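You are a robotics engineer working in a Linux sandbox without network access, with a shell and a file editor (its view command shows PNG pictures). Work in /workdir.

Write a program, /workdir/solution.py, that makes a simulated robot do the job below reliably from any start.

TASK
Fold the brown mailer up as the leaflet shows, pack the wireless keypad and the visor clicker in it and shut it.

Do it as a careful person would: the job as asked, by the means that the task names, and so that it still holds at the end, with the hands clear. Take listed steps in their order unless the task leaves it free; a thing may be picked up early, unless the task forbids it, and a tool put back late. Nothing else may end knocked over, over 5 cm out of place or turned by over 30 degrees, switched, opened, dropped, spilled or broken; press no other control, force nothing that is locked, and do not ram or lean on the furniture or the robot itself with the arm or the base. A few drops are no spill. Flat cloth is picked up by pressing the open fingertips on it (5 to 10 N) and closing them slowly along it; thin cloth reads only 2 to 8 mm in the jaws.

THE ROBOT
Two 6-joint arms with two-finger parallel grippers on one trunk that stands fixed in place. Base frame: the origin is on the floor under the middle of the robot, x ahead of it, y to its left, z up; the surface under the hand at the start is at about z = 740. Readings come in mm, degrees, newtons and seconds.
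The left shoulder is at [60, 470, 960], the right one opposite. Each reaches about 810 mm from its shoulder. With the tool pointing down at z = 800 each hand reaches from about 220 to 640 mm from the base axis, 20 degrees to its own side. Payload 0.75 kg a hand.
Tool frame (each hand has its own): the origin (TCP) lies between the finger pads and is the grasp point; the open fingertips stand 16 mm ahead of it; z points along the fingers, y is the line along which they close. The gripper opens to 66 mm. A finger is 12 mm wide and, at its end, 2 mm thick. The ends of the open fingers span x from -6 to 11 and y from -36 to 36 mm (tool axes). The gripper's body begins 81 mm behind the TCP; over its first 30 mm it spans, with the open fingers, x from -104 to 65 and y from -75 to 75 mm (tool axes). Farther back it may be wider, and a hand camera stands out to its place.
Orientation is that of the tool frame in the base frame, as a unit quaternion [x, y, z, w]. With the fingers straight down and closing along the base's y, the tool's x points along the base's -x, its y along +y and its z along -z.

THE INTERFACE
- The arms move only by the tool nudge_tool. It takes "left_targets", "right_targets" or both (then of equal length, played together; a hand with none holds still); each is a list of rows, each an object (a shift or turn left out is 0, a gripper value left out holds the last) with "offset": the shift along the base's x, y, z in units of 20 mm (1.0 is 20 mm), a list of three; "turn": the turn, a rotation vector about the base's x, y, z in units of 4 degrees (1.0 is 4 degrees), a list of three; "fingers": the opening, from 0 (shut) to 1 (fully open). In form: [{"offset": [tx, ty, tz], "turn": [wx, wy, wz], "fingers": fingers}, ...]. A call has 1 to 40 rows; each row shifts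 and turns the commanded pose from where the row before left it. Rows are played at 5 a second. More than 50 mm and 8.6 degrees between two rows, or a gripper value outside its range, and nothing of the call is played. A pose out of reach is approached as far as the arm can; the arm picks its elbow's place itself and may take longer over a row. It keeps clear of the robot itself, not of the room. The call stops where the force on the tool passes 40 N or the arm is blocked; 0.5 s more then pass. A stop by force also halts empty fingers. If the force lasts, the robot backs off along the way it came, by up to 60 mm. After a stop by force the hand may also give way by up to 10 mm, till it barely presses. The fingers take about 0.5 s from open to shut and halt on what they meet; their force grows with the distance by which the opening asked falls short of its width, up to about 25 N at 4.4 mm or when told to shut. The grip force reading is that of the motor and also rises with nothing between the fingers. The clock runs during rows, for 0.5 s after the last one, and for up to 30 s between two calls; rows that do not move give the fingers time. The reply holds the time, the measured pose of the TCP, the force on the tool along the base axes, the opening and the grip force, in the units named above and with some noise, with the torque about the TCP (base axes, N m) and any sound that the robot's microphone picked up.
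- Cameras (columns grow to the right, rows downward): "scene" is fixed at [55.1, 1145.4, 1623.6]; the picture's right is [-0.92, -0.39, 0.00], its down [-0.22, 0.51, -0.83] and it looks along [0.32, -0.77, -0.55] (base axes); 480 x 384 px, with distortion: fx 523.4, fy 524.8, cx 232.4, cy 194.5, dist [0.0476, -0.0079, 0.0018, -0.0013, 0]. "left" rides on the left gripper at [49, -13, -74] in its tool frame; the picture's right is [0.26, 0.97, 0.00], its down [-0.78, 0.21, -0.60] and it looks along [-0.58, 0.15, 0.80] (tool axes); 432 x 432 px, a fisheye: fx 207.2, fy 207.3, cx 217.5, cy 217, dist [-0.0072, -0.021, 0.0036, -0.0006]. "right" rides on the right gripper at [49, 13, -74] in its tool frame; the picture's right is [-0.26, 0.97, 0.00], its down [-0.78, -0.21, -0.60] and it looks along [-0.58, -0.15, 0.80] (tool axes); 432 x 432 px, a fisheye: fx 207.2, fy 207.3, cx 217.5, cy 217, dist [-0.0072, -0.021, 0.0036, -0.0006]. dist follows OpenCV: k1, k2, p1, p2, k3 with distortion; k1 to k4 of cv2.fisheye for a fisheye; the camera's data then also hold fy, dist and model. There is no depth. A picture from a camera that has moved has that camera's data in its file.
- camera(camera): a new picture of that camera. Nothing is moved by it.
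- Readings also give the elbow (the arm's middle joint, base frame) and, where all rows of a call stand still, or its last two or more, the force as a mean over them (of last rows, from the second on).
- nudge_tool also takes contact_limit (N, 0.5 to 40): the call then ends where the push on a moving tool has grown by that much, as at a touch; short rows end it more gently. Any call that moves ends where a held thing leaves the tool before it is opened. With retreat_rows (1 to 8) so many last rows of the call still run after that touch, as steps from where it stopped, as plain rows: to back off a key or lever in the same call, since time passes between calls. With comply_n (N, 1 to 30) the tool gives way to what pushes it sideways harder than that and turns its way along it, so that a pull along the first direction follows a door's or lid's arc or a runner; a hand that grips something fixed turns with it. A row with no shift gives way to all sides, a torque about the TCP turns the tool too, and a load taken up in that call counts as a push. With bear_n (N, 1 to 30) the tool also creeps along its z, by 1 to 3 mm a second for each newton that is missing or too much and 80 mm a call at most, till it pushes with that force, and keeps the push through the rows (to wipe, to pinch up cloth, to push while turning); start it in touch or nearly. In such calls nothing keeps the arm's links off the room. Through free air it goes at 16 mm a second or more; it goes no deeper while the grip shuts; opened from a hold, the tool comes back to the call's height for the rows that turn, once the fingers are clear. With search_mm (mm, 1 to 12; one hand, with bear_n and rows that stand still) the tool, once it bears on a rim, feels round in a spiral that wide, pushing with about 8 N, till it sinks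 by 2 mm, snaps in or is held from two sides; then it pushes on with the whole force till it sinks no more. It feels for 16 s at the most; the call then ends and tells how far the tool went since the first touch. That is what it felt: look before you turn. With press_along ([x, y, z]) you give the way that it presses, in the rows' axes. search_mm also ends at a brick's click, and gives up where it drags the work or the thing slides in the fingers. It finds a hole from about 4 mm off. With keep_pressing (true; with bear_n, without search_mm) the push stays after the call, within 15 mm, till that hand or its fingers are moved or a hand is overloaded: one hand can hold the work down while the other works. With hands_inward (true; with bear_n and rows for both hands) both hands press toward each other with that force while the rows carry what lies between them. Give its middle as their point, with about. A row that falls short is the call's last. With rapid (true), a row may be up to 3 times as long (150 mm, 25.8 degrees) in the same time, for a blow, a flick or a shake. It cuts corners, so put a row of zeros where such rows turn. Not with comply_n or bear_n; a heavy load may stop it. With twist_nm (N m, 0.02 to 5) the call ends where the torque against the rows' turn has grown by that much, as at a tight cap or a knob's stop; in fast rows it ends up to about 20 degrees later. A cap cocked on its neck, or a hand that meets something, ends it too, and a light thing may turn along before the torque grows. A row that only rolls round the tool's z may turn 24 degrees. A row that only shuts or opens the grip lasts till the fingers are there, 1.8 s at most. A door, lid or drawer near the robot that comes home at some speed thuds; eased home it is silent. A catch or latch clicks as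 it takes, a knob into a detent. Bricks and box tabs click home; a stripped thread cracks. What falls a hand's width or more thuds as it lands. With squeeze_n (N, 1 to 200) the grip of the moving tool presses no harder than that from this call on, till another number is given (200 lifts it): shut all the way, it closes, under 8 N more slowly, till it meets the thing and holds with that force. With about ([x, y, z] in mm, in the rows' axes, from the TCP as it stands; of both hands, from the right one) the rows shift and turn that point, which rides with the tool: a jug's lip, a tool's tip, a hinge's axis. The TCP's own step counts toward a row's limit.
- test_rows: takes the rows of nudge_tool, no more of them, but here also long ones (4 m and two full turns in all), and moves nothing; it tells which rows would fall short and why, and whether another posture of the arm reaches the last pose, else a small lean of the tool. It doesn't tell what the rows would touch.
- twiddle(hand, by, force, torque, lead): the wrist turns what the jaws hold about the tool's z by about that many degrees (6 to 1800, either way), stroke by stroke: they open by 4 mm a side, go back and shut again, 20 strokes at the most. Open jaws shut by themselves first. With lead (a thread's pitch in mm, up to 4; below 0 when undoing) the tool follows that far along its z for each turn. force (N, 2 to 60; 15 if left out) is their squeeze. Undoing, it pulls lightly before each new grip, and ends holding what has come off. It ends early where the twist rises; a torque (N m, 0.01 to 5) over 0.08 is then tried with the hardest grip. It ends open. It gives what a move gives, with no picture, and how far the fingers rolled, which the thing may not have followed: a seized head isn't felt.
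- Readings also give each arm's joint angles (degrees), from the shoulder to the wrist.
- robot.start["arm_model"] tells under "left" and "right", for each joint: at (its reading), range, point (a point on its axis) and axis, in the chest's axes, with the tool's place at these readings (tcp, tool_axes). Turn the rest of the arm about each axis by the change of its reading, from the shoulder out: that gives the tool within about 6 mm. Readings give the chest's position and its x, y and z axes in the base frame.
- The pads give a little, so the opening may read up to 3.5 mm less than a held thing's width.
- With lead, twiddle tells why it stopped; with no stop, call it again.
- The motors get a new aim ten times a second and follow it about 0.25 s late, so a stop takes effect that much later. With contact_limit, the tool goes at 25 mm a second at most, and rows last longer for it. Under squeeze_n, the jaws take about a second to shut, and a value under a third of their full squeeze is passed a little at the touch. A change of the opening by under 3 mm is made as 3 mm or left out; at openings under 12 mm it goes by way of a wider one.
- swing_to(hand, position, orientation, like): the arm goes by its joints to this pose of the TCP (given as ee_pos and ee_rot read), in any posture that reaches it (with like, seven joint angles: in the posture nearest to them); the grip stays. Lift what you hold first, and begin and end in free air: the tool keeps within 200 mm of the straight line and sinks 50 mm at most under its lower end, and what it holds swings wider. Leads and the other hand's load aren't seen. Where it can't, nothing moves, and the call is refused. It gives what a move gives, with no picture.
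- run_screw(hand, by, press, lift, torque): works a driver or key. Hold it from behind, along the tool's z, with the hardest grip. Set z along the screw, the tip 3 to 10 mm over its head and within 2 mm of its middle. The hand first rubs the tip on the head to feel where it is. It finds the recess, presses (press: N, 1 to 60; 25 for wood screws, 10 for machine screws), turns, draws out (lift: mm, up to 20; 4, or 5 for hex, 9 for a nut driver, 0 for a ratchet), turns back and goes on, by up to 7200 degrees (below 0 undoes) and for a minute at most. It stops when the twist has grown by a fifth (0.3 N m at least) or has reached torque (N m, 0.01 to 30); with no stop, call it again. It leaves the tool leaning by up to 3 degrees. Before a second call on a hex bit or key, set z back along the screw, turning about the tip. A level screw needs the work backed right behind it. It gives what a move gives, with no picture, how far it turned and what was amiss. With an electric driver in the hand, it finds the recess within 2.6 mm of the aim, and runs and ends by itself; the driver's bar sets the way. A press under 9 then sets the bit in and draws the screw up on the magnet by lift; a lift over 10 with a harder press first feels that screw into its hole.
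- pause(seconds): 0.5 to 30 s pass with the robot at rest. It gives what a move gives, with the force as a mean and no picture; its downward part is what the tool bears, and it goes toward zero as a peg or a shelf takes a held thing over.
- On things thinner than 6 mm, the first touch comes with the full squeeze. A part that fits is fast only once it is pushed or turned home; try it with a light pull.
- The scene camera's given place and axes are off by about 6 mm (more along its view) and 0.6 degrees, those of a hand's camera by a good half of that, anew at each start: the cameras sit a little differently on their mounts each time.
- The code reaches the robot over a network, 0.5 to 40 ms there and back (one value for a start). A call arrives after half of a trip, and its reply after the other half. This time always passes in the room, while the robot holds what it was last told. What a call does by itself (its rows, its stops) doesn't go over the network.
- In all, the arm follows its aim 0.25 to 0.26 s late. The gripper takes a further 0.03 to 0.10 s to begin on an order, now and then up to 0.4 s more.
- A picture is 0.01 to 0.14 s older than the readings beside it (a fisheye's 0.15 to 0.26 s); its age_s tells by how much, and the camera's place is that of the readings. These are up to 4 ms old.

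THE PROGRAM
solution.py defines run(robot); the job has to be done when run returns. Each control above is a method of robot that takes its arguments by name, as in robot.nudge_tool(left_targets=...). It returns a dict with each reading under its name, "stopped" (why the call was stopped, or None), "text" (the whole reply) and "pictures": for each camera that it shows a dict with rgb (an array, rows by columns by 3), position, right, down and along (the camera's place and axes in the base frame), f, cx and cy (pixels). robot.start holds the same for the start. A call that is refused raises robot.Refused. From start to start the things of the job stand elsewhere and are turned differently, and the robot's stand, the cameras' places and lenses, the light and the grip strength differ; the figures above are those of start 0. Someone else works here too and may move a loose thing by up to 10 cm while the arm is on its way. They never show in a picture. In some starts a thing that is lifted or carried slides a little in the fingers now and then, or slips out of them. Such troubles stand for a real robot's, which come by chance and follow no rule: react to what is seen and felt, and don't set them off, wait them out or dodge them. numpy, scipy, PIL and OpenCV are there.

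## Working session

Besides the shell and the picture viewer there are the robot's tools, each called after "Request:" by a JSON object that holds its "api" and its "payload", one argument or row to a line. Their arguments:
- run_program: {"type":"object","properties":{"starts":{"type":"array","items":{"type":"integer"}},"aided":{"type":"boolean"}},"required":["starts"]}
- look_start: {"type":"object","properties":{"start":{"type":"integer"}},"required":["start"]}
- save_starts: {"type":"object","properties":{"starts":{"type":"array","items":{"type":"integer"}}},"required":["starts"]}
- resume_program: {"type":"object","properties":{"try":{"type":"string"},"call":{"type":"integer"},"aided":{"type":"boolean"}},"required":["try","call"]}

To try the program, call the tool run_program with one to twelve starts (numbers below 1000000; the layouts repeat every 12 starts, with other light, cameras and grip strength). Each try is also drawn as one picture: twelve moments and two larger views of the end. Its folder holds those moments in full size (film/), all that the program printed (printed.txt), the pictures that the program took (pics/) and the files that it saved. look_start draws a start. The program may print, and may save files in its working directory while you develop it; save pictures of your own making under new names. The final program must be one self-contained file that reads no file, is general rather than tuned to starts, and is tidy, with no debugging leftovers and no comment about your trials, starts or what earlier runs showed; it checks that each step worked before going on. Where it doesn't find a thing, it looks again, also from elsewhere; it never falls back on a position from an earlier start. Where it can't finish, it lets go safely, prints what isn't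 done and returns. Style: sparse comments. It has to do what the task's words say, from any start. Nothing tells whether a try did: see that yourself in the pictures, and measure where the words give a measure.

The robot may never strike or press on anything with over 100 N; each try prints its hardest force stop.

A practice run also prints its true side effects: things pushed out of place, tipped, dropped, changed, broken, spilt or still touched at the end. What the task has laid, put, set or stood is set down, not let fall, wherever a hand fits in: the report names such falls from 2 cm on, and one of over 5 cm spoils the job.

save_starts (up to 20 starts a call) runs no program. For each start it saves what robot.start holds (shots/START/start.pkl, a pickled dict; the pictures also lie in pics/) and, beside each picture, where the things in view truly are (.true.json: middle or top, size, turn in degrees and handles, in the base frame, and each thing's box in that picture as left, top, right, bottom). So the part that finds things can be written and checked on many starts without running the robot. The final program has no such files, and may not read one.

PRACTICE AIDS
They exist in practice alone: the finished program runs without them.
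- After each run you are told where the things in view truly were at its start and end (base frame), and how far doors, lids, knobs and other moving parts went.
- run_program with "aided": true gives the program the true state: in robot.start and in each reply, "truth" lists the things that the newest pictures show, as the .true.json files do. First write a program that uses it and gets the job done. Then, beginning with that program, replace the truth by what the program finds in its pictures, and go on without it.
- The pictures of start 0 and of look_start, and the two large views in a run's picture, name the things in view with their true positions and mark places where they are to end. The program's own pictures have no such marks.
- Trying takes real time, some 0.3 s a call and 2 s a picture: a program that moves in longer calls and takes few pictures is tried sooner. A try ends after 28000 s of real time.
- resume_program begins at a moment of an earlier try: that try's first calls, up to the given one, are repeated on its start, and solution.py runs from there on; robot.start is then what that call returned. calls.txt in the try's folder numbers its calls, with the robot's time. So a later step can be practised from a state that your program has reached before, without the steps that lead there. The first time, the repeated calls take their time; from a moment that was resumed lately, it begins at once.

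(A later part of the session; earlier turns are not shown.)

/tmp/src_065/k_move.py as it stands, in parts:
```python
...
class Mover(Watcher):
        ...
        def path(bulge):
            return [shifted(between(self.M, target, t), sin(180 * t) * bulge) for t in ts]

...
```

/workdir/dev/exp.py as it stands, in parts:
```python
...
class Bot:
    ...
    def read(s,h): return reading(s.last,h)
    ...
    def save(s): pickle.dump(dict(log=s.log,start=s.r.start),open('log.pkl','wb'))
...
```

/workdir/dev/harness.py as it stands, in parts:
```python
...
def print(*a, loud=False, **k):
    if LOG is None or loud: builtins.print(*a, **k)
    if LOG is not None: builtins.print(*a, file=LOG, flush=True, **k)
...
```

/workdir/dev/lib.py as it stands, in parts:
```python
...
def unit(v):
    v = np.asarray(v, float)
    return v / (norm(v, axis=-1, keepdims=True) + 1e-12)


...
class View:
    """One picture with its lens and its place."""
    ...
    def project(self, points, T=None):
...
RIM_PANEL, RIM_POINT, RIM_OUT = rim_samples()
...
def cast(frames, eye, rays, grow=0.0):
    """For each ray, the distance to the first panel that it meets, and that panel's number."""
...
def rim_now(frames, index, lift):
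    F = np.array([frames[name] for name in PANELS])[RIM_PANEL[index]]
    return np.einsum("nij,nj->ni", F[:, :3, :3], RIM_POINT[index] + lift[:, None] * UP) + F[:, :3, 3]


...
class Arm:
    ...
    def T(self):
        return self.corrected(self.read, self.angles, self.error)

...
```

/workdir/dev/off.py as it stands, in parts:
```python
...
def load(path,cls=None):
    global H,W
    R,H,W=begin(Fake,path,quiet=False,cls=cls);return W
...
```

```bash
cd /workdir && cat src/l_fold.py src/z_run.py dev/harness.py dev/x.py dev/e12.py
```

```text
# ------------------------------------------------------ folding the walls

# An ear's angle, and the tilt, heading and roll of the finger that pushes it.
EARS = {"right back ear": np.array([(0, 52, 175, 40), (145, 46, 158, 40)], float),
        "right front ear": np.array([(-45, 28, 198, 66), (30, 50, 177, 66)], float)}
CREEP = 8  # seconds for which a crease is held so that it keeps more of its bend


class Builder(Mover):
    """Steps two to five of the leaflet."""

    def wait(self, seconds):
        self.hands.wait(seconds)

    def lift(self, stroke, creases, least):
        """Hooks a flap up till it stays off the table."""
        for _ in range(7):
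            self.hook(*stroke)
            self.see(*creases)
            if sum(map(self.angle, creases)) > least:
                return True
        return False

    def back_wall(self):
        H, hand = self.hands, "right"
        self.employ(hand)
        self.hold(55, -30, 43, 89, 38)
        self.see()
        if not self.lift(BACK_HOOK, ["back"], 6):
            raise Trouble("the back wall does not lift")
        T = fork_pose(0, 66, 146, 44)
        self.reach(hand, shifted(T, 9 * UP), 40 * UP, 66.0)
        H.touch(hand)
        z = max(self.fingertip(hand, -UP)[2], -3) + 1.5
        self.go(hand, [shifted(T, (z + 1) * UP)] + [shifted(fork_pose(0, 66, x, 44), z * UP) for x in (140, 72)], 5)
        for low, high, opening in ((10, 70, 66), (70, 112, 9), (112, 130, 30)):
            H[hand].opening, angles = opening, np.linspace(low, high, 7)
            self.go(hand, [fork_pose(a, opening) for a in angles], 8, [arc_point(0, (0, 1, 0), a + 90, a / 18) for a in angles])
        self.wait(CREEP)
        T = fork_pose(75, 30)
        self.go(hand, [fork_pose(a, 30) for a in (115, 100, 85)] + [T, shifted(T, (0, 12, 0)), shifted(T, (80, 15, 35))])
        self.angles["back"] = 75.0
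        self.see("back")
        self.park(hand)
        self.let_go(self.holder)

    def front_wall(self):
        hand, crease, way, stance = "right", (60, -HALF_Y, 0), (0, -1, 0), (-11, -90)
        self.employ(hand)
        self.hold(-50, -8, 43, -9, 228)
        self.see()
        if not self.lift(FRONT_HOOK, ["front"], 15):
            raise Trouble("the front wall does not lift")
        self.let_go(self.holder)
        self.park(hand)
        self.hold(-15, 33, 30, 37, 140)
        self.see("front")

        def opening(angle):
            return float(np.interp(angle, (100, 130), (66, 30)))

        def shove(angle):
            return shove_pose(crease, way, stance, angle, WALL, min(16, angle / 2.5), 14, opening(angle))

        forth, back = np.linspace(self.angle("front"), 160, 22), np.arange(160, 69, -10)
        self.reach(hand, shifted(shove(forth[0]), (0, -8, 0)), 30 * UP, 66.0)
        self.go(hand, [shove(a) for a in forth], 8, [arc_point(0, way, a + 90, min(a / 20, 6)) for a in forth], [opening(a) for a in forth])
        self.wait(CREEP)
        self.go(hand, [shove(a) for a in back] + [hook_pose(crease, way, stance, 75, 85, pitch=15)], 8, None, [opening(a) for a in back] + [66])
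        self.angles.update({"front": 95.0, "left front ear": -40.0, "right front ear": -40.0})
        self.park(hand, self.holder)
        self.see("front", "back", "left front ear", "right front ear")

    def ear(self, name):
        hand, table, now = self.worker, EARS[name], self.mirrored(self.angles)
        place = 123, (76.5 if "back" in name else -76.5)

        def push(angle, *change):
            R = lean(*np.add([np.interp(angle, table[:, 0], column) for column in table.T[1:]], change))
            return behind({**now, name: angle}, name, place, R)

        def face(angle):
            return unfold(np.eye(4), {**now, name: angle})[name][:3, 2]

        first = self.angle(name)
        change = self.choose(hand, stances((0, -8, -16, 8), (0, -10, 10), (0, -20, 20, -45)),
                             lambda *c: [(push(a, *c), {name: a}) for a in (first, 50, 100, 142)], 0.0, [name], 1.0)
        self.reach(hand, shifted(push(first, *change), -7 * face(first)), np.array([18, 0, 28]) - 3 * face(first))
        angles = np.linspace(first, 142, 18)
        self.go(hand, [push(a, *change) for a in angles], 8, [face(a) * max(a, 0) / 45 for a in angles])
        self.wait(CREEP)
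        self.go(hand, [push(a, *change) for a in np.linspace(142, 65, 8)] + [shifted(push(65, *change), (25, 0, 25))])
        self.angles[self.named(name)] = 84.0
        self.see(name, name.split()[1])

    def ears(self, hand):
        self.park(*HANDS)
        self.employ(hand)
        self.hold(-18, -15, 24, 0, 177, 20)
        self.see()
        for name in EARS:
            self.ear(name)

    @property
    def side(self):
        return [self.angle(name) for name in SIDE_CREASES]

    def curl_side(self):
        """Raises the side's outer wall and gives its top a bend."""
        H, hand = self.hands, self.worker
        self.lift(SIDE_HOOK, SIDE_CREASES, 12)
        rows = [row_at(RAISE, u) for u in np.linspace(0.3 + np.clip((sum(self.side) - 12) / 34, 0, 1), 4, 16)]
        stance = self.choose(hand, stances((0, 10, -10), (90, -90)), lambda *s: [(curl_pose(*row, None, *s), side_angles(row)) for row in rows[::5]]
                             + [(curl_pose(*row, 15, *s), side_angles(row)) for row in CURL], 0.0, SIDE_CREASES, 1.0)
        T = curl_pose(*self.side, 30, None, *stance)
        self.reach(hand, shifted(T, (8, 0, 0)), (10, 0, 30))
        self.go(hand, [T] + [curl_pose(*row, None, *stance) for row in rows], 6)
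        self.wait(4)
        poses = [curl_pose(*row_at(RAISE, u), None, *stance) for u in np.linspace(4, 1.7, 8)]
        self.go(hand, poses + [shifted(poses[-1], (25, 0, 0))])
        self.angles.update(self.mirrored(side_angles((48, 2, 15))))
        self.see(*SIDE_CREASES)
        self.reach(hand, shifted(curl_pose(*self.side, 48, 15, *stance), -6 * inner_face(self.side)), (45, 0, 10))
        rows = [row_at(CURL, u) for u in np.linspace(max(0.1, (self.side[0] - 50) / 40), 4, 17)]
        self.go(hand, [curl_pose(*row, 15, *stance) for row in rows], 4, [inner_face(row) * (4 if i < 4 else 9) for i, row in enumerate(rows)])
        self.wait(CREEP)
        T = self.planned(H[hand].target)
        self.go(hand, [shifted(T, (12, 0, 12)), shifted(T, (60, 0, 25))], 5)
        self.angles.update(self.mirrored(side_angles((50, 40, 15))))

    def hold_upright(self):
        """Holds the mailer by its far back ear, which also pulls the back wall upright."""
        H, hand, R, first = self.hands, self.holder, lean(58, 15, 0), self.angle("back")
        T = ear_press_pose(first, R)
        self.reach(hand, shifted(T, 6 * UP), (-10, 0, 25))
        H.touch(hand)
        sunk = (at(self.planned(H[hand].T), TIP) - at(T, TIP))[2] * UP
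        self.go(hand, [shifted(ear_press_pose(a, R), sunk) for a in np.linspace(first, 88, 8)], 4, [-f * UP for f in np.linspace(6, 9, 8)])
        self.angles["back"] = 90.0

    def roll_side(self):
        """Rolls the inner wall over the ears and pinches it to the outer one."""
        H, hand = self.hands, self.worker
        T, opening = roll_pose(*self.side, 14, 40)
        self.reach(hand, shifted(T, -8 * inner_face(self.side)), 15 * UP - 20 * inner_face(self.side), opening)
        self.go(hand, [T])
        marks = [min(np.interp(sum(self.side) + 15, ROLL[:, :3].sum(1), np.arange(len(ROLL))), 1.9), 2, 3, 5]
        for low, high in zip(marks, marks[1:]):
            poses, openings = zip(*[roll_pose(*row_at(ROLL, u)) for u in np.linspace(low, high, int((high - low) * 4) + 2)[1:]])
            self.go(hand, poses, 6, None, openings)
            if high == 5:
                self.wait(CREEP)
            self.snap(f'u{high}')  # DEV
        T, wide = poses[-1], openings[-1]
        out = T[:3, 1] * np.sign(T[0, 1])
        T = shifted(T, UP * np.clip((at(H[hand].T, TIP) - at(H[hand].target, TIP))[2], -3, 8))
        for openings in (np.linspace(wide, 22, 4)[1:], (18, 14, 11)):
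            self.go(hand, [shifted(T, out * (wide - o) / 2) for o in openings], 3, None, openings)
            self.snap('close')  # DEV
        H.grip(hand, 0.0)

    def seat_side(self, clicks):
        """Pushes the pinched wall down till its tabs click into their slots."""
        H, hand = self.hands, self.worker
        T = self.planned(H[hand].T)
        for squeeze, newtons in ((10, 20), (14, 29), (200, 29), (7, 16)):
            self.snap('seat')  # DEV
            if H.clicks > clicks:
                break
            H.grip(hand, 0.0, squeeze_n=squeeze)
            self.wait(1)
            H.press(hand, newtons)
            self.wait(2)
            self.snap(f'S{squeeze} N{newtons}')  # DEV
            H.press(hand, 0)
        H.grip(hand, 40.0, squeeze_n=200)
        self.go(hand, [shifted(T, 65 * UP)])

    def side_wall(self, hand, first):
        H = self.hands
        self.employ(hand)
        if not first:
            self.hold(-23, -9, 11, 53, 143, 20)
            self.see()
        self.curl_side()
        self.park(hand, self.holder)
        self.see(*SIDE_CREASES, "back", "front")
        if first:
            self.hold_upright()
        else:
            self.bear(self.holder, tip_at(np.array([-76.0, 0, 66]), lean(45, 0, -90)), 12, (-10, 0, 15))
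        clicks = H.clicks
        self.roll_side()
        self.seat_side(clicks)
        self.angles.update(self.mirrored(side_angles((90, 80, 100))))
        self.see(*SIDE_CREASES)
        if sum(self.side) < 260:
            raise Trouble(f"the {hand} side wall does not lock")
        self.bear(hand, tip_at(np.array([76.0, 0, 67]), lean(45, 180, 90)), 15, (10, 0, 15))
        H.press(hand, 28)
        self.wait(1)
        self.angles.update(self.mirrored(side_angles((90, 90, 90))))
        self.park(hand, self.holder)
        self.see("back", "front")


class Job(Shutter):
    def steps(self):
        return [("find the things", self.survey),
                ("bring the mailer within reach", self.make_room),
                ("raise the back wall", self.back_wall),
                ("raise the front wall", self.front_wall),
                ("turn the left ears in", self.ears, "left"),
                ("turn the right ears in", self.ears, "right"),
                ("roll the right side wall in", self.side_wall, "right", True),
                ("roll the left side wall in", self.side_wall, "left", False),
                ("bring the box near", self.bring_near),
                ("pack the clicker", self.pack, "clicker"),
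                ("pack the keypad", self.pack, "keypad"),
                ("fold the left wing", self.wing, "left"),
                ("fold the tuck", self.tuck),
                ("fold the right wing", self.wing, "right"),
                ("shut the lid", self.shut)]
# ---- dev harness
import os, pickle, threading, time, sys, builtins, traceback
np.set_printoptions(precision=1, suppress=True, linewidth=200)
ODDS = 30
LOG = None
def print(*a, loud=False, **k):
    if LOG is None or loud: builtins.print(*a, **k)
    if LOG is not None: builtins.print(*a, file=LOG, flush=True, **k)
class Spy:
    """wraps the robot: watchdog, call count, truth, picture log"""
    def __init__(s, robot):
        s.r = robot; s.start = robot.start; s.Refused = robot.Refused; s.n = 0; s.truth = {}; s.t = time.time(); s.log = []; s.last = robot.start; s.odd = 0
        s.note(robot.start)
        def dog():
            while True:
                time.sleep(5)
                if time.time() - s.t > 400: builtins.print('WATCHDOG', flush=True); os._exit(3)
        threading.Thread(target=dog, daemon=True).start()
    def note(s, r):
        for t in r.get('truth', []) or []: s.truth[t['name'].replace('brown mailer ', '')] = dict(t, call=s.n)
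    def __getattr__(s, name):
        def f(**kw):
            try: r = getattr(s.r, name)(**kw)
            except s.Refused as e: print(f'  [{s.n}] REFUSED', str(e)[:200]); raise
            s.n += 1; s.t = time.time(); s.note(r); assert s.n < 6000
            if name != 'camera' and name != 'test_rows':
                s.last = r
                with open('forces.txt', 'a') as g: g.write(f"{s.n} {r['time']:.0f} {name[:5]} {''.join(h[0] for h in HANDS if h + '_targets' in kw)} " + ' | '.join(f"{np.array(r[h + '_ee_pos'])} F {np.array(r[h + '_ft_force'])} {norm(r[h + '_ft_force']):.0f} w {r[h + '_grip_width']}" for h in HANDS) + ' ' + '>'.join(f.name for f in traceback.extract_stack()[-6:-1]) + '\n')
                odd = [l for l in r['text'].split('\n') if l.split(':')[0].replace(' ', '_') not in KNOWN and 'joints allow' not in l and 'stops so far' not in l]
                if odd: print(f'  [{s.n}] ODD', '; '.join(odd)[:170]); s.odd += bool(r['stopped']); assert s.odd < ODDS, 'too odd'
            return r
        return f
    def M(s):
        m = s.truth['brown mailer']; return on_table(*m['centre'][:2], m['yaw'])
    def angles(s, since=-99):
        return {SHORT(k): t['now'] for k, t in s.truth.items() if 'now' in t and t['call'] > since}
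    def brief(s):
        if 'brown mailer' not in s.truth: return ''
        m = s.truth['brown mailer']
        now = {'box': f"{m['centre'][0]:.0f},{m['centre'][1]:.0f},{m['yaw']:.0f}", **{ABBR(SHORT(k)): round(t['now']) for k, t in sorted(s.truth.items()) if 'now' in t}}
        old = s.__dict__.get('shown', {}); s.shown = now
        return (f"TILT {m['tilt']} " if m.get('tilt') else '') + ' '.join(f'{k}={v}' for k, v in now.items() if v != old.get(k, 0))
def SHORT(k): return k.replace(' wall top', ' top').replace(' wall', '').replace('lid wing', 'wing').replace(' flap', '')
def ABBR(k): return k.replace('left ', 'L').replace('right ', 'R').replace('front ear', 'fe').replace('back ear', 'be')
KNOWN = {'time', 'chest_position', 'chest_axes'} | {h + '_' + k for h in HANDS for k in ('ee_pos', 'ee_rot', 'ft_force', 'moment', 'grip_width', 'finger_force', 'joint_angles', 'elbow', 'mean_force')}
def state(W, h, tip=TIP):
    a = W.hands[h]; Mi = inv(W.frame)
    return f"{h[0]} tip {at(Mi @ a.T, tip)} aim {at(Mi @ a.target, tip)} F {Mi[:3,:3] @ a.force} w {a.width}"
def caller(depth=2): return sys._getframe(depth).f_code.co_name
class Dev(Job):
    G = None; TRUE = True
    def keep(self, V, tag, **kw):
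        R = self.hands.robot; aided = 'brown mailer' in R.truth
        if self.G is None and aided: self.G = self.M @ inv(R.M())
        rec = dict(tag=tag, n=R.n, views=[(v.camera, v.n, v.T) for v in V], M=self.M, angles=dict(self.angles), worker=self.worker, true=R.angles(R.n - len(V)), stale=R.angles(), trueM=self.G @ R.M() if aided else None,
                   arms={h: (self.hands[h].q, self.hands[h].width, self.hands[h].error) for h in HANDS}, items={k: R.truth[k] for k in ('wireless keypad', 'visor clicker') if k in R.truth}, G=self.G, **kw)
        with open('sees.pkl', 'ab') as f: pickle.dump(rec, f)
        return rec
    def views(self, *a):
        V = super().views(*a); self.seen = V
        for i, v in enumerate(V): v.n = self.hands.robot.n - len(V) + 1 + i
        return V
    def snap(self, tag, cams=None):
        H = self.hands; V = [H.look(c) for c in cams or (self.worker, 'scene')]
        for i, v in enumerate(V):
            v.n = H.robot.n - len(V) + 1 + i
            if v.camera == 'scene' and self.scene is not None: v.T = self.scene
        self.keep(V, tag, free=()); print(f'[{H.robot.n}] {tag}:', H.robot.brief(), '|', state(self, self.worker)); mark(self)
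    def see(self, *free, **kw):
        R = self.hands.robot
        if not self.TRUE:
            before = self.M, dict(self.angles); out = super().see(*free, **kw); now = self.M, self.angles
            self.M, self.angles = before; rec = self.keep(self.seen, caller(), free=[self.named(n) for n in free]); self.M, self.angles = now
            off = {ABBR(k): round(self.angles.get(k, 0) - a) for k, a in rec['true'].items() if abs(self.angles.get(k, 0) - a) > 7}
            D = np.eye(4) if rec['trueM'] is None else inv(rec['trueM']) @ self.M
            print(f'[{R.n}] {caller()}:', R.brief(), '| saw', ' '.join(f'{ABBR(self.named(n))}={self.angle(n):.0f}' for n in free), f'OFF {off}' if off else '', f'fit {D[:2,3]} {heading(D[:,0]):.1f}' if norm(D[:2,3]) > 3.5 or abs(heading(D[:,0])) > 1.5 else '')
            mark(self); return out
        V = self.views(); rec = self.keep(V, caller(), free=[self.named(n) for n in free])
        self.angles.update(rec['true']); miss = [n for n in rec['free'] if n not in rec['true']]
        self.M, _, share = fit_mailer(V, self.M, self.angles); D = inv(rec['trueM']) @ self.M
        print(f'[{R.n}] {caller()}:', R.brief(), f'| unseen {miss}' if miss else '', f'| fit {D[:2,3]} {heading(D[:,0]):.1f} {share:.2f}' if norm(D[:2,3]) > 3.5 or abs(heading(D[:,0])) > 1.5 else '')
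        assert R.truth['brown mailer'].get('tilt', 0) < 25, 'box tipped'
        if norm(D[:2, 3]) > 9: print('  RESET M'); self.M = rec['trueM']
        mark(self)
    def see_blank(self):
        super().see_blank(); R = self.hands.robot
        if 'brown mailer' in R.truth: self.G = self.M @ inv(R.M())
def mark(W, name=None):
    R = W.hands.robot; n = R.n + W.base; os.makedirs('m', exist_ok=True)
    d = {k: v for k, v in W.__dict__.items() if k not in ('hands', 'obstacles', 'seen', 'base')}
    pickle.dump(dict(arms={h: {k: v for k, v in W.hands[h].__dict__.items() if k != 'load'} for h in HANDS}, n=n, world=d, obstacles={k: v[1] for k, v in W.obstacles.items()}, truth=R.truth, clicks=W.hands.clicks), open(f'm/{n}.pkl', 'wb'))
    if name: print(f'MARK {name} call {n} t {R.last["time"]:.0f} cpu {time.process_time():.0f}')
def begin(robot, path=None, quiet=True, cls=None):
    global LOG
    if quiet: LOG = open('log.txt', 'w')
    R = Spy(robot); H = Hands(R); W = (cls or Dev)(H); W.base = 0
    import re; W.start = int((re.findall(r'start(\d+)', os.getcwd()) or [-1])[-1]); print(os.getcwd())
    if path:
        C = pickle.load(open(path, 'rb')); W.base = C['n']; W.__dict__.update(C['world']); H.clicks = C['clicks']
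        for h in HANDS: H[h].__dict__.update(C['arms'][h]); H[h].lag = np.clip(H[h].lag, LAG - 1.2, LAG + 1.2)
        W.obstacles = {k: (BLOCKS.get(k, ROUND_LEAFLET), T) for k, T in C['obstacles'].items()}
        R.truth = {k: dict(t, call=-9) for k, t in C['truth'].items()}; R.n = W.base; W.base = 0
    return R, H, W
def play(W, first=0, last=99):
    R = W.hands.robot
    for k, (what, step, *args) in enumerate(W.steps()):
        if first <= k <= last:
            try: step(*args)
            except Exception as e:
                print(traceback.format_exc()[-900:]); print(f'FAILED step {k} {what} at call {R.n + W.base}: {e!r} in', [f.name for f in traceback.extract_tb(e.__traceback__)][1:], loud=True)
                try: W.snap('failed')
                except Exception: pass
                return False
            mark(W, str(k))
    print(f'done, t {R.last["time"]:.0f} cpu {time.process_time():.0f} stops {R.odd}', loud=True); return True
def inbox(W, name):
    R = W.hands.robot; t = R.truth[{'clicker': 'visor clicker', 'keypad': 'wireless keypad'}[name]]
    return at(inv(R.M()), t['centre']), round(wrap(t['yaw'] - R.truth['brown mailer']['yaw'])), t.get('tilt'), t['call']
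def run(robot):
    R,H,W=begin(robot)
    k=W.start if W.start>=0 else int(abs(robot.start['left_ee_pos'][0])*10)
    W.FAST=k%2==1;W.WAIT=(3,5)[k//2%2];print('variant',W.FAST,W.WAIT)
    play(W)
def run(robot):
    R,H,W=begin(robot,'/workdir/runs/055_start12/m/711.pkl',quiet=False)
    play(W,8); W.wait(30); W.see()
```

```bash
cd /workdir && cat src/m_pack.py src/m_shut.py; cat dev/lg.py dev/off.py dev/ps.py dev/pp.py dev/mk.py
```

```text
# ----------------------------------------------------------------- packing
# The upright lid leaves room for the hand only if it leans to the front and sets an item down toward the back.
# The items end side by side, clear of where the wings and the tuck come down.

# An item's middle, its slant, the height of its lower edge, and how far to the right of its middle it is held.
PACKING = {"clicker": (-33, 10, 18.5, 6, 0), "keypad": (6, 30, 26, 3, 17)}


def packing_pose(name, hand):
    (x, y, slant, lift, _), half = PACKING[name], ITEMS[name][0][0] / 2
    return pose((x, y - half, CARD + lift), rot(0, slant)) @ pose((0, half, 0), rot(2, 90 * SIDE[hand]))


def nudge_pose(x, y, z):
    """The shut fingers inside the box, turned so that the hand clears both the lid and the front wall."""
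    return tip_at(np.array([x, y, z]), lean(np.interp(y, (-20, 50), (6, 35)), 90, 180))


class Packer(Builder):
    """Putting the items into the box."""

    def bring_near(self):
        """Takes the box by a side wall and slides it to where both hands reach round its lid."""
        H, corners = self.hands, np.c_[PANELS["floor"][3], np.zeros(4)]

        def cost(xy):
            overhang = 8 - self.on_top(at(on_table(*xy, -90), corners)).min()
            return norm((xy[0] - 340, 0.7 * (xy[1] + 5))) + 3 * max(overhang, 0)

        def grip(tilt, slant):
            return tip_at(np.array([85.0, -12, 44]), rot(1, tilt) @ rot(0, slant) @ lean(0, 180, -90))

        target = on_table(*min(product(range(340, 400, 5), range(-40, 30, 5)), key=cost), -90)
        for _ in range(3):
            miss = inv(target) @ self.M
            if norm(miss[:2, 3]) < 12 and abs(heading(miss[:, 0])) < 3.5:
                return
            hand = "right" if self.M[1, 3] < 0 else "left"
            self.employ(hand)
            T = grip(*self.choose(hand, stances((0,), (12, 20, 28)), lambda *s: [(grip(*s), {})], 40.0))
            self.reach(hand, shifted(T, 30 * UP), 15 * UP, 40.0)
            self.go(hand, [T])
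            if 6 < H.grip(hand, 0.0) < 16:
                self.M = target
                self.go(hand, [shifted(T, 2 * UP), T])
                H.settle(hand, 1.5, 2)
            H.grip(hand, 40.0)
            self.go(hand, [shifted(T, 55 * UP)])
            self.park(hand)
            self.see()

    def put_in(self, name):
        """Carries an item into the box and lets go of it there. Returns the hand."""
        H, start = self.hands, self.whereabouts(name)
        hand = min(HANDS, key=lambda h: norm(start[:3, 3] - shoulder(h)))
        along, out = -SIDE[hand] * PACKING[name][4], rot(0, PACKING[name][2]) @ UP
        self.park(OTHER[hand])
        shape = self.pick(name, hand, stances((0, 180), (0, 12, -12), (0, 8, -8), (along,), (8.0,)))
        T = packing_pose(name, hand) @ grip_pose(name, 0, shape[1], 0, along, 8.0)
        if self.carry(hand, name, self.M @ shifted(T, 85 * out)):
            H.settle(hand, 2.0, 3)
            self.see()
            H.move(hand, self.M @ shifted(T, 22 * out), 8)
            H.settle(hand, 1.0, 3)
            H.move(hand, self.M @ T, 4)
            H.grip(hand, ITEMS[name][0][0] + 4.0)
            H[hand].load = []
            H.move(hand, self.M @ shifted(T, 25 * out), 5)
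            H.move(hand, self.M @ shifted(T, 85 * out))
        return hand

    def see_inside(self, name, hand):
        """Looks for an item in the box, from more than one place if need be. Returns whether it is there."""
        H = self.hands
        self.contents.pop(name, None)
        H.grip(hand, 66.0)
        for aside in (None, (0, 0, 15), (25, -10, 25), (-25, -10, 25)):
            if aside:
                self.travel(hand, H.joint_path(hand, [self.M @ shifted(nudge_pose(PACKING[name][0], 0, 95), aside)])[0])
            self.see()
            place = find_item(name, [H.look(hand)], self.M[:2, 3], 90, CARD)
            place = None if place is None else inv(self.M) @ shifted(on_table(*place), CARD * UP)
            if place is not None and abs(place[0, 3]) < HALF_X and abs(place[1, 3]) < HALF_Y:
                self.contents[name] = place
                return True
        return False

    def shove(self, hand, x, first, last, back):
        """Sweeps the shut fingers along the floor, toward the front or the back."""
        self.employ(hand)
        x *= SIDE[hand]
        self.reach(hand, nudge_pose(x, first, 28), back)
        self.go(hand, [nudge_pose(x, y, 11) for y in np.linspace(first, last, 6)], 4)
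        self.go(hand, [nudge_pose(x, last + 7 * np.sign(first - last), 20), nudge_pose(x, -4, 95)])

    def pack(self, name):
        for _ in range(3):
            hand = self.put_in(name)
            if self.see_inside(name, hand):
                break
        else:
            raise Trouble(f"the {name} does not get into the box")
        for _ in range(2):
            x, y = self.contents[name][:2, 3]
            print('  packed', name, x, y)  # DEV
            if name == "clicker" and y > -18:
                self.shove(hand, x, min(y + 37, 48), 2.5, rot(0, 32) @ (0, 0, 60))
            elif name == "keypad" and 5 < y < 25:
                self.shove(hand, max(x, 23), y - 37, 2, 60 * UP)
            else:
                break
            if not self.see_inside(name, hand):
                raise Trouble(f"the {name} is not to be seen in the box")


# ------------------------------------------- the wings, the tuck and the lid

def twist_pose(lid, tuck, slant, r=27.0, depth=25.0):
    """The right hand, coming from the side, with the tuck between its fingers."""
    F = unfold(np.eye(4), {"back": 90, "lid": lid, "tuck": tuck})["tuck"]
    return F @ tip_at(np.array([72 - depth, 227 + r, CARD / 2]), aim((-cos(slant), -sin(slant), 0), (0, 0, -1)))


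# The lid's and the tuck's angle, the tool's slant to the front and to the side, and the gap from its rear finger to the lid.
CLOSE = np.array([(0, 65, 0, 34, 30), (8, 85, 0, 32, 16), (20, 100, 2, 28, 10), (38, 113, 9, 23, 6), (58, 116, 21, 18, 3),
                  (71, 108, 29, 16, 0)], float)
SHUT_X = -20.0


def tip_corner(R):
    return np.array([8.0 if R[2, 0] < 0 else -3.0, 0, 16])


def corner_pose(lid, tuck, slant, pitch, gap, more=0.0, roll=0.0, r=31.0):
    """The pose and opening astride the tuck's crease, with one fingertip on the tuck and the other toward the lid."""
    F, across = unfold(np.eye(4), {"back": 90, "lid": lid, "tuck": tuck}), rot(0, slant)[:, 1]
    tip, face, R = at(F["tuck"], (SHUT_X, 227 + r, 0)), F["lid"][:3, 2], rot(0, slant) @ lean(pitch + more, 180, roll)
    opening = min((F["lid"][:3, 3] - tip) @ face / (across @ face) + gap, 66)
    return tip_at(tip + across * opening / 2, R, tip_corner(R)), opening


def lid_pose(lid, slant, opening, r, more=0.0, roll=0.0):
    """The hand with its rear fingertip on the lid."""
    R = rot(0, slant) @ lean(CLOSE[-1, 3] + more, 180, roll)
    tip = at(unfold(np.eye(4), {"back": 90, "lid": lid})["lid"], (SHUT_X, 117.5 + r, 0))
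    return tip_at(tip - rot(0, slant)[:, 1] * opening / 2, R, tip_corner(R))


class Shutter(Packer):
    """Steps six and seven of the leaflet."""

    def hold_box(self, hand):
        """Frees a hand to work on the lid while the other holds the floor beside the items."""
        self.park(*HANDS)
        self.employ(hand)
        self.see()
        place = {"right": (34, -24, 24, 9, 194), "left": (-32, -16, 4, 90, 180)}[hand]
        self.hold(*place, 16, [(SIDE[hand] * x, y) for x, y in ((0, 0), (6, -3), (-5, 6), (13, -8))])

    def tuck(self):
        H, hand, top = self.hands, "right", 116
        self.hold_box(hand)
        self.see("lid", "tuck")
        lid, first = self.angle("lid"), self.angle("tuck")
        slant, = self.choose(hand, stances((25, 18, 32, 10)), lambda s: [(twist_pose(0, a, s), {"tuck": a}) for a in (first, 60, top)], 3.0, ["tuck"])
        T = twist_pose(lid, first, slant)
        self.reach(hand, T @ pose((0, 0, -42)), (15, 0, 0), 40.0)
        self.go(hand, [T])
        print('  tuck grip', H.grip(hand, 0.0))  # DEV
        self.go(hand, [twist_pose(lid * (1 - t), first + t * (top - first), slant) for t in np.linspace(0.1, 1, 14)])
        self.snap('twisted')  # DEV
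        self.wait(CREEP)
        self.go(hand, [twist_pose(0, a, slant) for a in np.linspace(top, 68, 7)])
        H.grip(hand, 30.0)
        self.go(hand, [twist_pose(0, 68, slant) @ pose((0, 0, -55))])
        self.angles.update(lid=0.0, tuck=64.0)
        self.see("lid", "tuck")

    def wing(self, hand):
        name, top = "right wing", 142
        if self.worker != hand or not self.hands[self.holder].holding:
            self.hold_box(hand)
        now, first = self.mirrored(self.angles), self.angle(name)

        def push(angle, *change):
            R = lean(*np.add((70, 206 - 0.3 * angle, 82), change))
            return behind({**now, name: angle}, name, (118, 166), R)

        def face(angle):
            return unfold(np.eye(4), {**now, name: angle})[name][:3, 2]

        change = self.choose(hand, stances((0, -10, 8), (0, -10, 10), (0, -30, 30)),
                             lambda *c: [(push(a, *c), {name: a}) for a in (first, 50, 100, top)], 0.0, [name], 1.0)
        self.reach(hand, shifted(push(first, *change), -9 * face(first)), np.array([30, 0, 0]) - 3 * face(first))
        angles = np.linspace(first, top, 20)
        self.go(hand, [push(a, *change) for a in angles], 8, [face(a) * min(a / 15, 4) for a in angles])
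        self.snap('wing')  # DEV
        self.wait(CREEP)
        self.go(hand, [push(a, *change) for a in np.linspace(top, 62, 9)] + [shifted(push(62, *change), (30, 0, 0))])
        self.angles[self.named(name)] = 84.0
        self.see(name, "lid")

    def back_up(self):
        """Sets the holding hand's fingers behind the back wall, so that the box cannot slide away."""
        def plan(x, *stance):
            return [(behind({"back": 90}, "back", (x, HALF_Y + 42), lean(*stance)), {})]

        options = stances((-35, -45), (63, 55, 72), (-30, -24, -18), (-45, 45, 0))
        T = plan(*self.choose(self.holder, options, plan, 0.0, ["back"]))[0][0]
        self.reach(self.holder, shifted(T, (0, 7, 0)), (-15, 12, 12))
        self.go(self.holder, [shifted(T, (0, 1, 0))])

    def close(self):
        """Guides the tuck in behind the front wall with one finger, then presses the lid home with the other."""
        H, hand = self.hands, self.worker
        table = CLOSE.copy()
        table[0, 1] = self.angle("tuck")
        table[:, 0] = np.maximum(table[:, 0], self.angle("lid"))
        table[1:, 2:4] = [[np.interp(lid, CLOSE[:, 0], column) for column in CLOSE.T[2:4]] for lid in table[1:, 0]]
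        rows = [row_at(table, u) for u in np.linspace(0, 5, 21)]

        def plan(*stance):
            return [(corner_pose(*row, *stance)[0], {"lid": row[0], "tuck": row[1]}) for row in rows[::4]]

        stance = self.choose(hand, stances((0, 7, -7), (0, 180)), plan, 44.0, ["lid", "tuck"], 0.0)
        poses, openings = zip(*[corner_pose(*row, *stance) for row in rows])
        self.reach(hand, shifted(poses[0], 8 * UP), 20 * UP, openings[0])
        for a, b in ((0, 9), (9, 17), (17, 21)):
            self.trace(hand, poses[a:b], openings[a:b])
            self.snap('shut')  # DEV
        lid, _, slant = rows[-1][:3]
        tip = at(poses[-1], tip_corner(poses[-1][:3, :3])) + rot(0, slant)[:, 1] * openings[-1] / 2
        r = norm(tip[1:] - (HALF_Y, WALL + CARD / 2))
        rows = np.linspace((lid, slant, openings[-1]), (lid + 5, 0, 66), 6)[1:]
        self.trace(hand, [lid_pose(*row, r, *stance) for row in rows], list(rows[:, 2]))
        self.snap('handed')  # DEV
        self.trace(hand, [lid_pose(a, 0, 66, r, *stance) for a in np.linspace(lid + 8, 94, 4)], most=12)
        self.snap('pressed')  # DEV
        self.wait(12)
        self.snap('waited')  # DEV
        self.go(hand, [shifted(self.planned(H[hand].target), 70 * UP)])
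        self.angles.update(lid=90.0, tuck=90.0)

    def shut(self):
        self.park(*HANDS)
        self.employ("left" if self.M[1, 3] > -25 else "right")
        self.see("lid", "tuck")
        self.back_up()
        self.close()
        self.go(self.holder, [shifted(self.planned(self.hands[self.holder].target), (-15, 20, 25))])
        self.park(*HANDS)
        self.wait(10)
        self.see("lid", "tuck")
import sys,glob,re
# usage: lg.py run [starts|all] [regex] : show logs
run=int(sys.argv[1]);st=sys.argv[2] if len(sys.argv)>2 else 'all';pat=sys.argv[3] if len(sys.argv)>3 else '.'
for d in sorted(glob.glob(f'/workdir/runs/{run:03d}_start*'),key=lambda d:int(d.split('start')[1])%12):
    n=d.split('start')[1]
    if st!='all' and n not in st.split(','): continue
    try: L=[l.rstrip() for l in open(d+'/log.txt') if re.search(pat,l)]
    except FileNotFoundError: continue
    L=[re.sub(r'np\.\w+\(([^)]*)\)',r'\1',l) for l in L]
    print(f'== {n} (L{int(n)%12})',*( ['; '.join(l.strip() for l in L)] if pat!='.' else ['\n'+'\n'.join(L)]))
import sys;sys.path.insert(0,'/workdir/dev')
exec(open('/workdir/dev/lib.py').read());exec(open('/workdir/dev/harness.py').read())
class Fake:
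    start=pickle.load(open('/workdir/shots/55/start.pkl','rb'));Refused=Exception
H=Hands(Fake);W=Folder(H);W.M=on_table(370,-25,-90)
for h in HANDS: H[h].goal=PARK.copy()
def put(h,T,opening=0):
    H[h].goal=H[h].solve(W.placed(T),3);H[h].opening=opening;assert H[h].goal is not None
def detail(h,steps,opening=0,touch=()):
    room=W.room(h)
    for T,st in steps:
        q=H[h].solve(W.placed(T),3)
        if q is None: print(st,'unreachable',H[h].postures(W.placed(T))[:1]);continue
        P=arm_parts(H[h],q,opening);F=W.frames(**st)
        g={n:(gap_to(P[:2],at(F[n],CARD_POINTS[n])),gap_to(P[2:],at(F[n],CARD_POINTS[n]))) for n in PANELS}
        print({ABBR(k):round(v) for k,v in st.items()},'room %.0f'%room(P),'q',q.round(),' '.join(f'{ABBR(n)}:{a:.0f}/{b:.0f}' for n,(a,b) in g.items() if min(a,b)<14))
def rank(h,options,plan,opening=0,touch=(),n=8):
    room=W.room(h);r=sorted([(W.rate(h,plan(o),opening,touch,room),i,o) for i,o in enumerate(options)],key=lambda t:(-t[0],t[1]))
    print(h,' '.join(f'{o}:{g:.0f}' for g,i,o in r[:n]));return r[0][2]
from itertools import product
from scipy.optimize import differential_evolution as de
W.M=on_table(378,-25,-90)
def hold_pose(x,y,t,hd,ro,z=3.): return tip_against(np.array([x,y,z]),-UP,lean(t,hd,ro))
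def design(bounds,make,holder='left',it=20,pop=8,cost=lambda v:0,cap=16):
    """make(v) -> (holder pose, holder touch, [(steps, opening, touch)...])"""
    h=OTHER[holder]
    def score(v,show=False):
        T,ht,strokes=make(v);H[h].goal=PARK;g=30
        if T is not None:
            states=[(T,st) for steps,_,_ in strokes for _,st in steps]
            g=W.rate(holder,states,0,ht)
            if show: detail(holder,[states[0],states[-1]])
            if g<-50: return 100
            put(holder,T)
        else: H[holder].goal=PARK
        for steps,w,touch in strokes:
            g=min(g,W.rate(h,steps,w,touch))
            if show: detail(h,steps,w)
        return -max(min(g,cap+.1*(g-cap)),-90)+cost(v)
    r=de(score,bounds,maxiter=it,popsize=pop,seed=1,polish=False,tol=0);print('best',r.x.round(),round(-r.fun,1));score(r.x,True);return r.x
def load(path,cls=None):
    global H,W
    R,H,W=begin(Fake,path,quiet=False,cls=cls);return W
def here(h,opening=None):
    detail(h,[(W.planned(H[h].target),{})],H[h].opening if opening is None else opening)
import sys,glob
from PIL import Image,ImageDraw
# ps.py run start camera nlast [x0 y0 x1 y1] : last pictures of one camera, cropped
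d=glob.glob(f'/workdir/runs/{int(sys.argv[1]):03d}_start{sys.argv[2]}')[0]
fs=sorted(glob.glob(f'{d}/pics/*_{sys.argv[3]}.png'),key=lambda f:int(f.split('/')[-1].split('_')[0]))[-int(sys.argv[4]):]
box=tuple(map(int,sys.argv[5:9])) if len(sys.argv)>5 else None
cols=min(len(fs),4);S=Image.new('RGB',(400*cols,400*((len(fs)+cols-1)//cols)))
for k,f in enumerate(fs):
    i=Image.open(f).convert('RGB');i=(i.crop(box) if box else i).resize((400,400),Image.BICUBIC);ImageDraw.Draw(i).text((3,3),f.split('/')[-1],fill=(255,255,0));S.paste(i,(400*(k%cols),400*(k//cols)))
S.save('/workdir/v/a.png')
import sys,glob
from PIL import Image,ImageDraw
# pp.py run start name... : side by side
d=glob.glob(f'/workdir/runs/{int(sys.argv[1]):03d}_start{sys.argv[2]}')[0]
fs=[f for n in sys.argv[3:] for f in sorted(glob.glob(f'{d}/pics/{n}*.png'))]
cols=min(len(fs),4);S=Image.new('RGB',(480*cols,432*((len(fs)+cols-1)//cols)))
for k,f in enumerate(fs):
    i=Image.open(f).convert('RGB');ImageDraw.Draw(i).text((3,3),f.split('/')[-1],fill=(255,255,0));S.paste(i,(480*(k%cols),432*(k//cols)))
S.save('/workdir/v/a.png')
import sys,glob
s=''.join(open(f).read() for f in sorted(glob.glob('/workdir/src/*.py')))
open('/workdir/dev/lib.py','w').write(s)
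if len(sys.argv)>1: s+='\n'+open('/workdir/dev/harness.py').read()+'\n'+open(sys.argv[1]).read()
open('/workdir/solution.py','w').write(s)
compile(s,'solution.py','exec')
```

```bash
cd /workdir && cat > dev/sees.py <<'E'
import pickle,glob,json,os
def records(d):
    out=[]
    try: f=open(d+'/sees.pkl','rb')
    except FileNotFoundError: return out
    while True:
        try: out.append(pickle.load(f))
        except EOFError: break
    return out
E
python3 - <<'E'
import sys;sys.path.insert(0,'dev')
from sees import *
for d in sorted(glob.glob('runs/05[4-9]*')+glob.glob('runs/06*')):
    r=records(d); print(d,len(r),len(glob.glob(d+'/pics/*.png')),end=' | ')
print()
for r in records('runs/055_start12'): print(r['n'],r['tag'],[(c,n) for c,n,_ in r['views']],r['free'],{k:round(v) for k,v in r['true'].items() if k in r['free']})
E
ls runs/055_start12/pics | head -8; ls runs/055_start12/pics | wc -l; cat runs/055_start12/pics/$(ls runs/055_start12/pics | grep json | tail -1) | head -c 900; ls runs/065_start12/pics | head -20
```

```text
runs/054_start0 24 127 | runs/054_start1 1 53 | runs/054_start7 13 92 | runs/055_start12 43 163 | runs/055_start13 22 137 | runs/055_start14 43 177 | runs/055_start15 55 192 | runs/055_start16 4 61 | runs/055_start17 23 118 | runs/055_start18 48 173 | runs/055_start19 12 86 | runs/055_start20 1 135 | runs/055_start21 4 64 | runs/055_start22 45 176 | runs/055_start23 10 79 | runs/056_start12 11 26 | runs/057_start12 21 62 | runs/058_start12 6 16 | runs/059_start12 22 51 | runs/060_start12 11 25 | runs/061_start12 10 22 | runs/062_start12 10 22 | runs/063_start12 0 1 | runs/064_start12 11 25 | runs/065_start12 24 69 | 
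190 back_wall [('left', 188), ('right', 189), ('scene', 190)] [] {}
207 lift [('left', 205), ('right', 206), ('scene', 207)] ['back'] {'back': 2}
221 lift [('left', 219), ('right', 220), ('scene', 221)] ['back'] {'back': 7}
240 back_wall [('left', 238), ('right', 239), ('scene', 240)] ['back'] {'back': 74}
259 front_wall [('left', 257), ('right', 258), ('scene', 259)] [] {}
275 lift [('left', 273), ('right', 274), ('scene', 275)] ['front'] {'front': 5}
290 lift [('left', 288), ('right', 289), ('scene', 290)] ['front'] {'front': 26}
310 front_wall [('left', 308), ('right', 309), ('scene', 310)] ['front'] {'front': 26}
328 front_wall [('left', 326), ('right', 327), ('scene', 328)] ['front', 'back', 'left front ear', 'right front ear'] {'right front ear': -42}
340 ears [('left', 338), ('right', 339), ('scene', 340)] [] {}
353 ear [('left', 351), ('right', 352), ('scene', 353)] ['left back ear', 'back'] {'left back ear': 86, 'back': 62}
364 ear [('left', 362), ('right', 363), ('scene', 364)] ['left front ear', 'front'] {'left front ear': 84, 'front': 90}
384 ears [('left', 382), ('right', 383), ('scene', 384)] [] {}
398 ear [('left', 396), ('right', 397), ('scene', 398)] ['right back ear', 'back'] {'back': 62, 'right back ear': 84}
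412 ear [('left', 410), ('right', 411), ('scene', 412)] ['right front ear', 'front'] {'front': 89, 'right front ear': 87}
428 lift [('left', 426), ('right', 427), ('scene', 428)] ['right outer', 'right top', 'right inner'] {'right outer': 0, 'right top': -1, 'right inner': 14}
443 curl_side [('left', 441), ('right', 442), ('scene', 443)] ['right outer', 'right top', 'right inner'] {'right outer': 48, 'right top': 1, 'right inner': 18}
461 side_wall [('left', 459), ('right', 460), ('scene', 461)] ['right outer', 'right top', 'right inner', 'back', 'front'] {'right outer': 50, 'right top': 35, 'right inner': 18}
483 u2 [('right', 482), ('scene', 483)] () {}
487 u3 [('right', 486), ('scene', 487)] () {}
490 u5 [('right', 489), ('scene', 490)] () {}
493 close [('right', 492), ('scene', 493)] () {}
497 close [('right', 496), ('scene', 497)] () {}
500 seat [('right', 499), ('scene', 500)] () {}
506 S10 N20 [('right', 505), ('scene', 506)] () {}
509 seat [('right', 508), ('scene', 509)] () {}
514 side_wall [('left', 512), ('right', 513), ('scene', 514)] ['right outer', 'right top', 'right inner'] {'right outer': 90, 'right top': 80, 'right inner': 99}
538 side_wall [('left', 536), ('right', 537), ('scene', 538)] ['back', 'front'] {}
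553 side_wall [('left', 551), ('right', 552), ('scene', 553)] [] {}
573 lift [('left', 571), ('right', 572), ('scene', 573)] ['left outer', 'left top', 'left inner'] {'left outer': 0, 'left top': -2, 'left inner': 13}
592 lift [('left', 590), ('right', 591), ('scene', 592)] ['left outer', 'left top', 'left inner'] {'left outer': 0, 'left top': 0, 'left inner': 14}
608 curl_side [('left', 606), ('right', 607), ('scene', 608)] ['left outer', 'left top', 'left inner'] {'left outer': 48, 'left top': 1, 'left inner': 18}
627 side_wall [('left', 625), ('right', 626), ('scene', 627)] ['left outer', 'left top', 'left inner', 'back', 'front'] {'left top': 28, 'left inner': -2}
650 u2 [('left', 649), ('scene', 650)] () {}
654 u3 [('left', 653), ('scene', 654)] () {}
657 u5 [('left', 656), ('scene', 657)] () {}
661 close [('left', 660), ('scene', 661)] () {}
665 close [('left', 664), ('scene', 665)] () {}
668 seat [('left', 667), ('scene', 668)] () {}
674 S10 N20 [('left', 673), ('scene', 674)] () {}
677 seat [('left', 676), ('scene', 677)] () {}
682 side_wall [('left', 680), ('right', 681), ('scene', 682)] ['left outer', 'left top', 'left inner'] {'left outer': 90, 'left top': 84, 'left inner': 96}
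711 side_wall [('left', 709), ('right', 710), ('scene', 711)] ['back', 'front'] {}
000_left.json
000_left.png
000_right.json
000_right.png
000_scene.json
000_scene.png
005_left.json
005_left.png
326
{"position": [-115.5, -215.9, 2276.4], "right": [0.139, -0.9903, 0.0], "down": [-0.9272, -0.1302, -0.3513], "along": [0.3478, 0.0488, -0.9363], "f": 455.7, "cx": 232.4, "cy": 194.5, "fy": 456.9, "dist": [0.0476, -0.0079, 0.0018, -0.0013, 0], "model": "radial", "age_s": 0.042}1008_left.json
1008_left.png
1009_scene.json
1009_scene.png
1021_left.json
1021_left.png
1022_scene.json
1022_scene.png
1027_left.json
1027_left.png
1028_scene.json
1028_scene.png
1035_left.json
1035_left.png
1036_scene.json
1036_scene.png
1042_left.json
1042_left.png
1043_scene.json
1043_scene.png
```

```bash
cd /workdir && cat > dev/vis.py <<'E'
import sys;sys.path.insert(0,'/workdir/dev')
exec(open('/workdir/dev/lib.py').read())
from sees import *
from PIL import Image,ImageDraw
import time
np.set_printoptions(precision=1, suppress=True, linewidth=200)
def ABBR(k): return k.replace('left ', 'L').replace('right ', 'R').replace('front ear', 'fe').replace('back ear', 'be')
def view_of(d,cam,n,T):
    f=f'{d}/pics/{n:03d}_{cam}'
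    if not os.path.exists(f+'.png'): return None
    p=json.load(open(f+'.json'));p['rgb']=np.array(Image.open(f+'.png').convert('RGB'));v=View(p);v.T=T;v.camera=cam;v.n=n;return v
def views_of(d,r): return [v for v in (view_of(d,*x) for x in r['views']) if v is not None]
def draw(v,frames,col=(0,255,0),im=None,k=1):
    im=im or Image.fromarray(v.rgb).resize((v.rgb.shape[1]*k,v.rgb.shape[0]*k),Image.BICUBIC);D=ImageDraw.Draw(im)
    if frames:
        idx=np.arange(len(RIM_PANEL));P=rim_now(frames,idx,np.zeros(len(idx)));eye=v.T[:3,3];far=norm(P-eye,axis=1)
        t,_=cast(frames,eye,unit(P-eye),-1.0)
        for x,y in ((v.project(P)[t>far-4]+.5)*k-.5): D.point((x,y),fill=col)
    return im
def sheet(ims,cols=4,size=400,name='a'):
    S=Image.new('RGB',(size*cols,size*((len(ims)+cols-1)//cols)))
    for k,(i,t) in enumerate(ims):
        i=i.resize((size,size*i.height//i.width),Image.BICUBIC) if i.width!=size else i.copy();ImageDraw.Draw(i).text((3,3),t,fill=(255,255,0));S.paste(i,(size*(k%cols),size*(k//cols)))
    S.save(f'/workdir/v/{name}.png')
E
python3 dev/mk.py dev/x.py; python3 - <<'E'
exec(open('/workdir/dev/vis.py').read())
d='runs/055_start12';ims=[]
for r in records(d):
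    if r['n'] in (221,290,328,364,428,443,461,514):
        for v in views_of(d,r)[:2]: ims.append((draw(v,None),f"{r['n']} {r['tag']} {v.camera}"))
sheet(ims,4,432)
E
```

```text
(no output)
```

View /workdir/v/a.png

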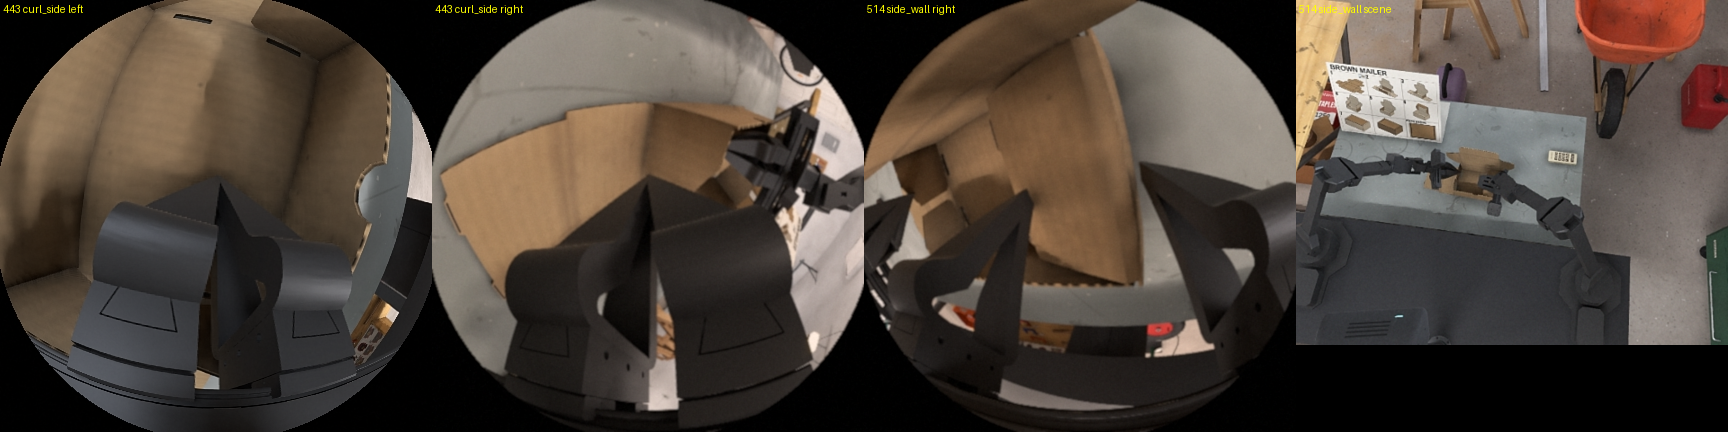

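```bash
cd /workdir && ls runs/055_start12/pics/*.png | sed 's/.*\///' | sort -n | tr '\n' ' ' | cut -c1-1500; echo; grep -n camera runs/055_start12/calls.txt | sed -n 40,50p; ls runs/065_start12/pics/*.png | sed 's/.*\///' | sort -n | head -12 | tr '\n' ' '; python3 - <<'E'
import sys;sys.path.insert(0,'dev')
from sees import *
for r in records('runs/065_start12')[:4]: print(r['n'],r['tag'],[(c,n) for c,n,_ in r['views']])
E
```

```text
000_left.png 000_right.png 000_scene.png 005_left.png 006_right.png 008_left.png 009_right.png 011_left.png 012_right.png 015_left.png 016_right.png 021_left.png 025_left.png 029_left.png 033_left.png 036_left.png 040_left.png 044_left.png 047_left.png 051_left.png 058_right.png 062_right.png 066_right.png 070_right.png 073_right.png 077_right.png 080_right.png 084_right.png 087_right.png 090_left.png 092_right.png 093_scene.png 094_left.png 095_right.png 100_right.png 123_left.png 124_right.png 125_scene.png 126_left.png 127_right.png 164_left.png 165_right.png 166_scene.png 167_left.png 168_right.png 198_left.png 199_right.png 200_scene.png 201_left.png 202_right.png 214_left.png 215_right.png 216_scene.png 232_left.png 233_right.png 234_scene.png 246_left.png 247_right.png 248_scene.png 266_left.png 267_right.png 268_scene.png 286_left.png 287_right.png 288_scene.png 302_left.png 303_right.png 304_scene.png 317_left.png 318_right.png 319_scene.png 338_left.png 339_right.png 340_scene.png 357_left.png 358_right.png 359_scene.png 369_left.png 370_right.png 371_scene.png 382_left.png 383_right.png 384_scene.png 393_left.png 394_right.png 395_scene.png 413_left.png 414_right.png 415_scene.png 427_left.png 428_right.png 429_scene.png 441_left.png 442_right.png 443_scene.png 457_left.png 458_right.png 459_scene.png 472_left.png 473_right.png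 474_scene.png 490_left.png 491_right.png 492_scene.png 513_right.png 514_scene.png 517_right.png 518_scene.png 520_right.png 521_scene.png 

142:142 265.9 s camera
143:143 266.1 s camera
144:144 266.1 s camera
172:172 307.1 s camera
173:173 307.1 s camera
174:174 307.3 s camera
175:175 307.4 s camera
176:176 307.4 s camera
188:188 320.9 s camera
189:189 321.0 s camera
190:190 321.0 s camera
763_scene.png 784_left.png 785_right.png 786_scene.png 791_left.png 807_left.png 808_right.png 809_scene.png 820_left.png 821_right.png 822_scene.png 823_left.png 734 bring_near [('left', 732), ('right', 733), ('scene', 734)]
757 put_in [('left', 755), ('right', 756), ('scene', 757)]
770 see_inside [('left', 768), ('right', 769), ('scene', 770)]
782 see_inside [('left', 780), ('right', 781), ('scene', 782)]
```

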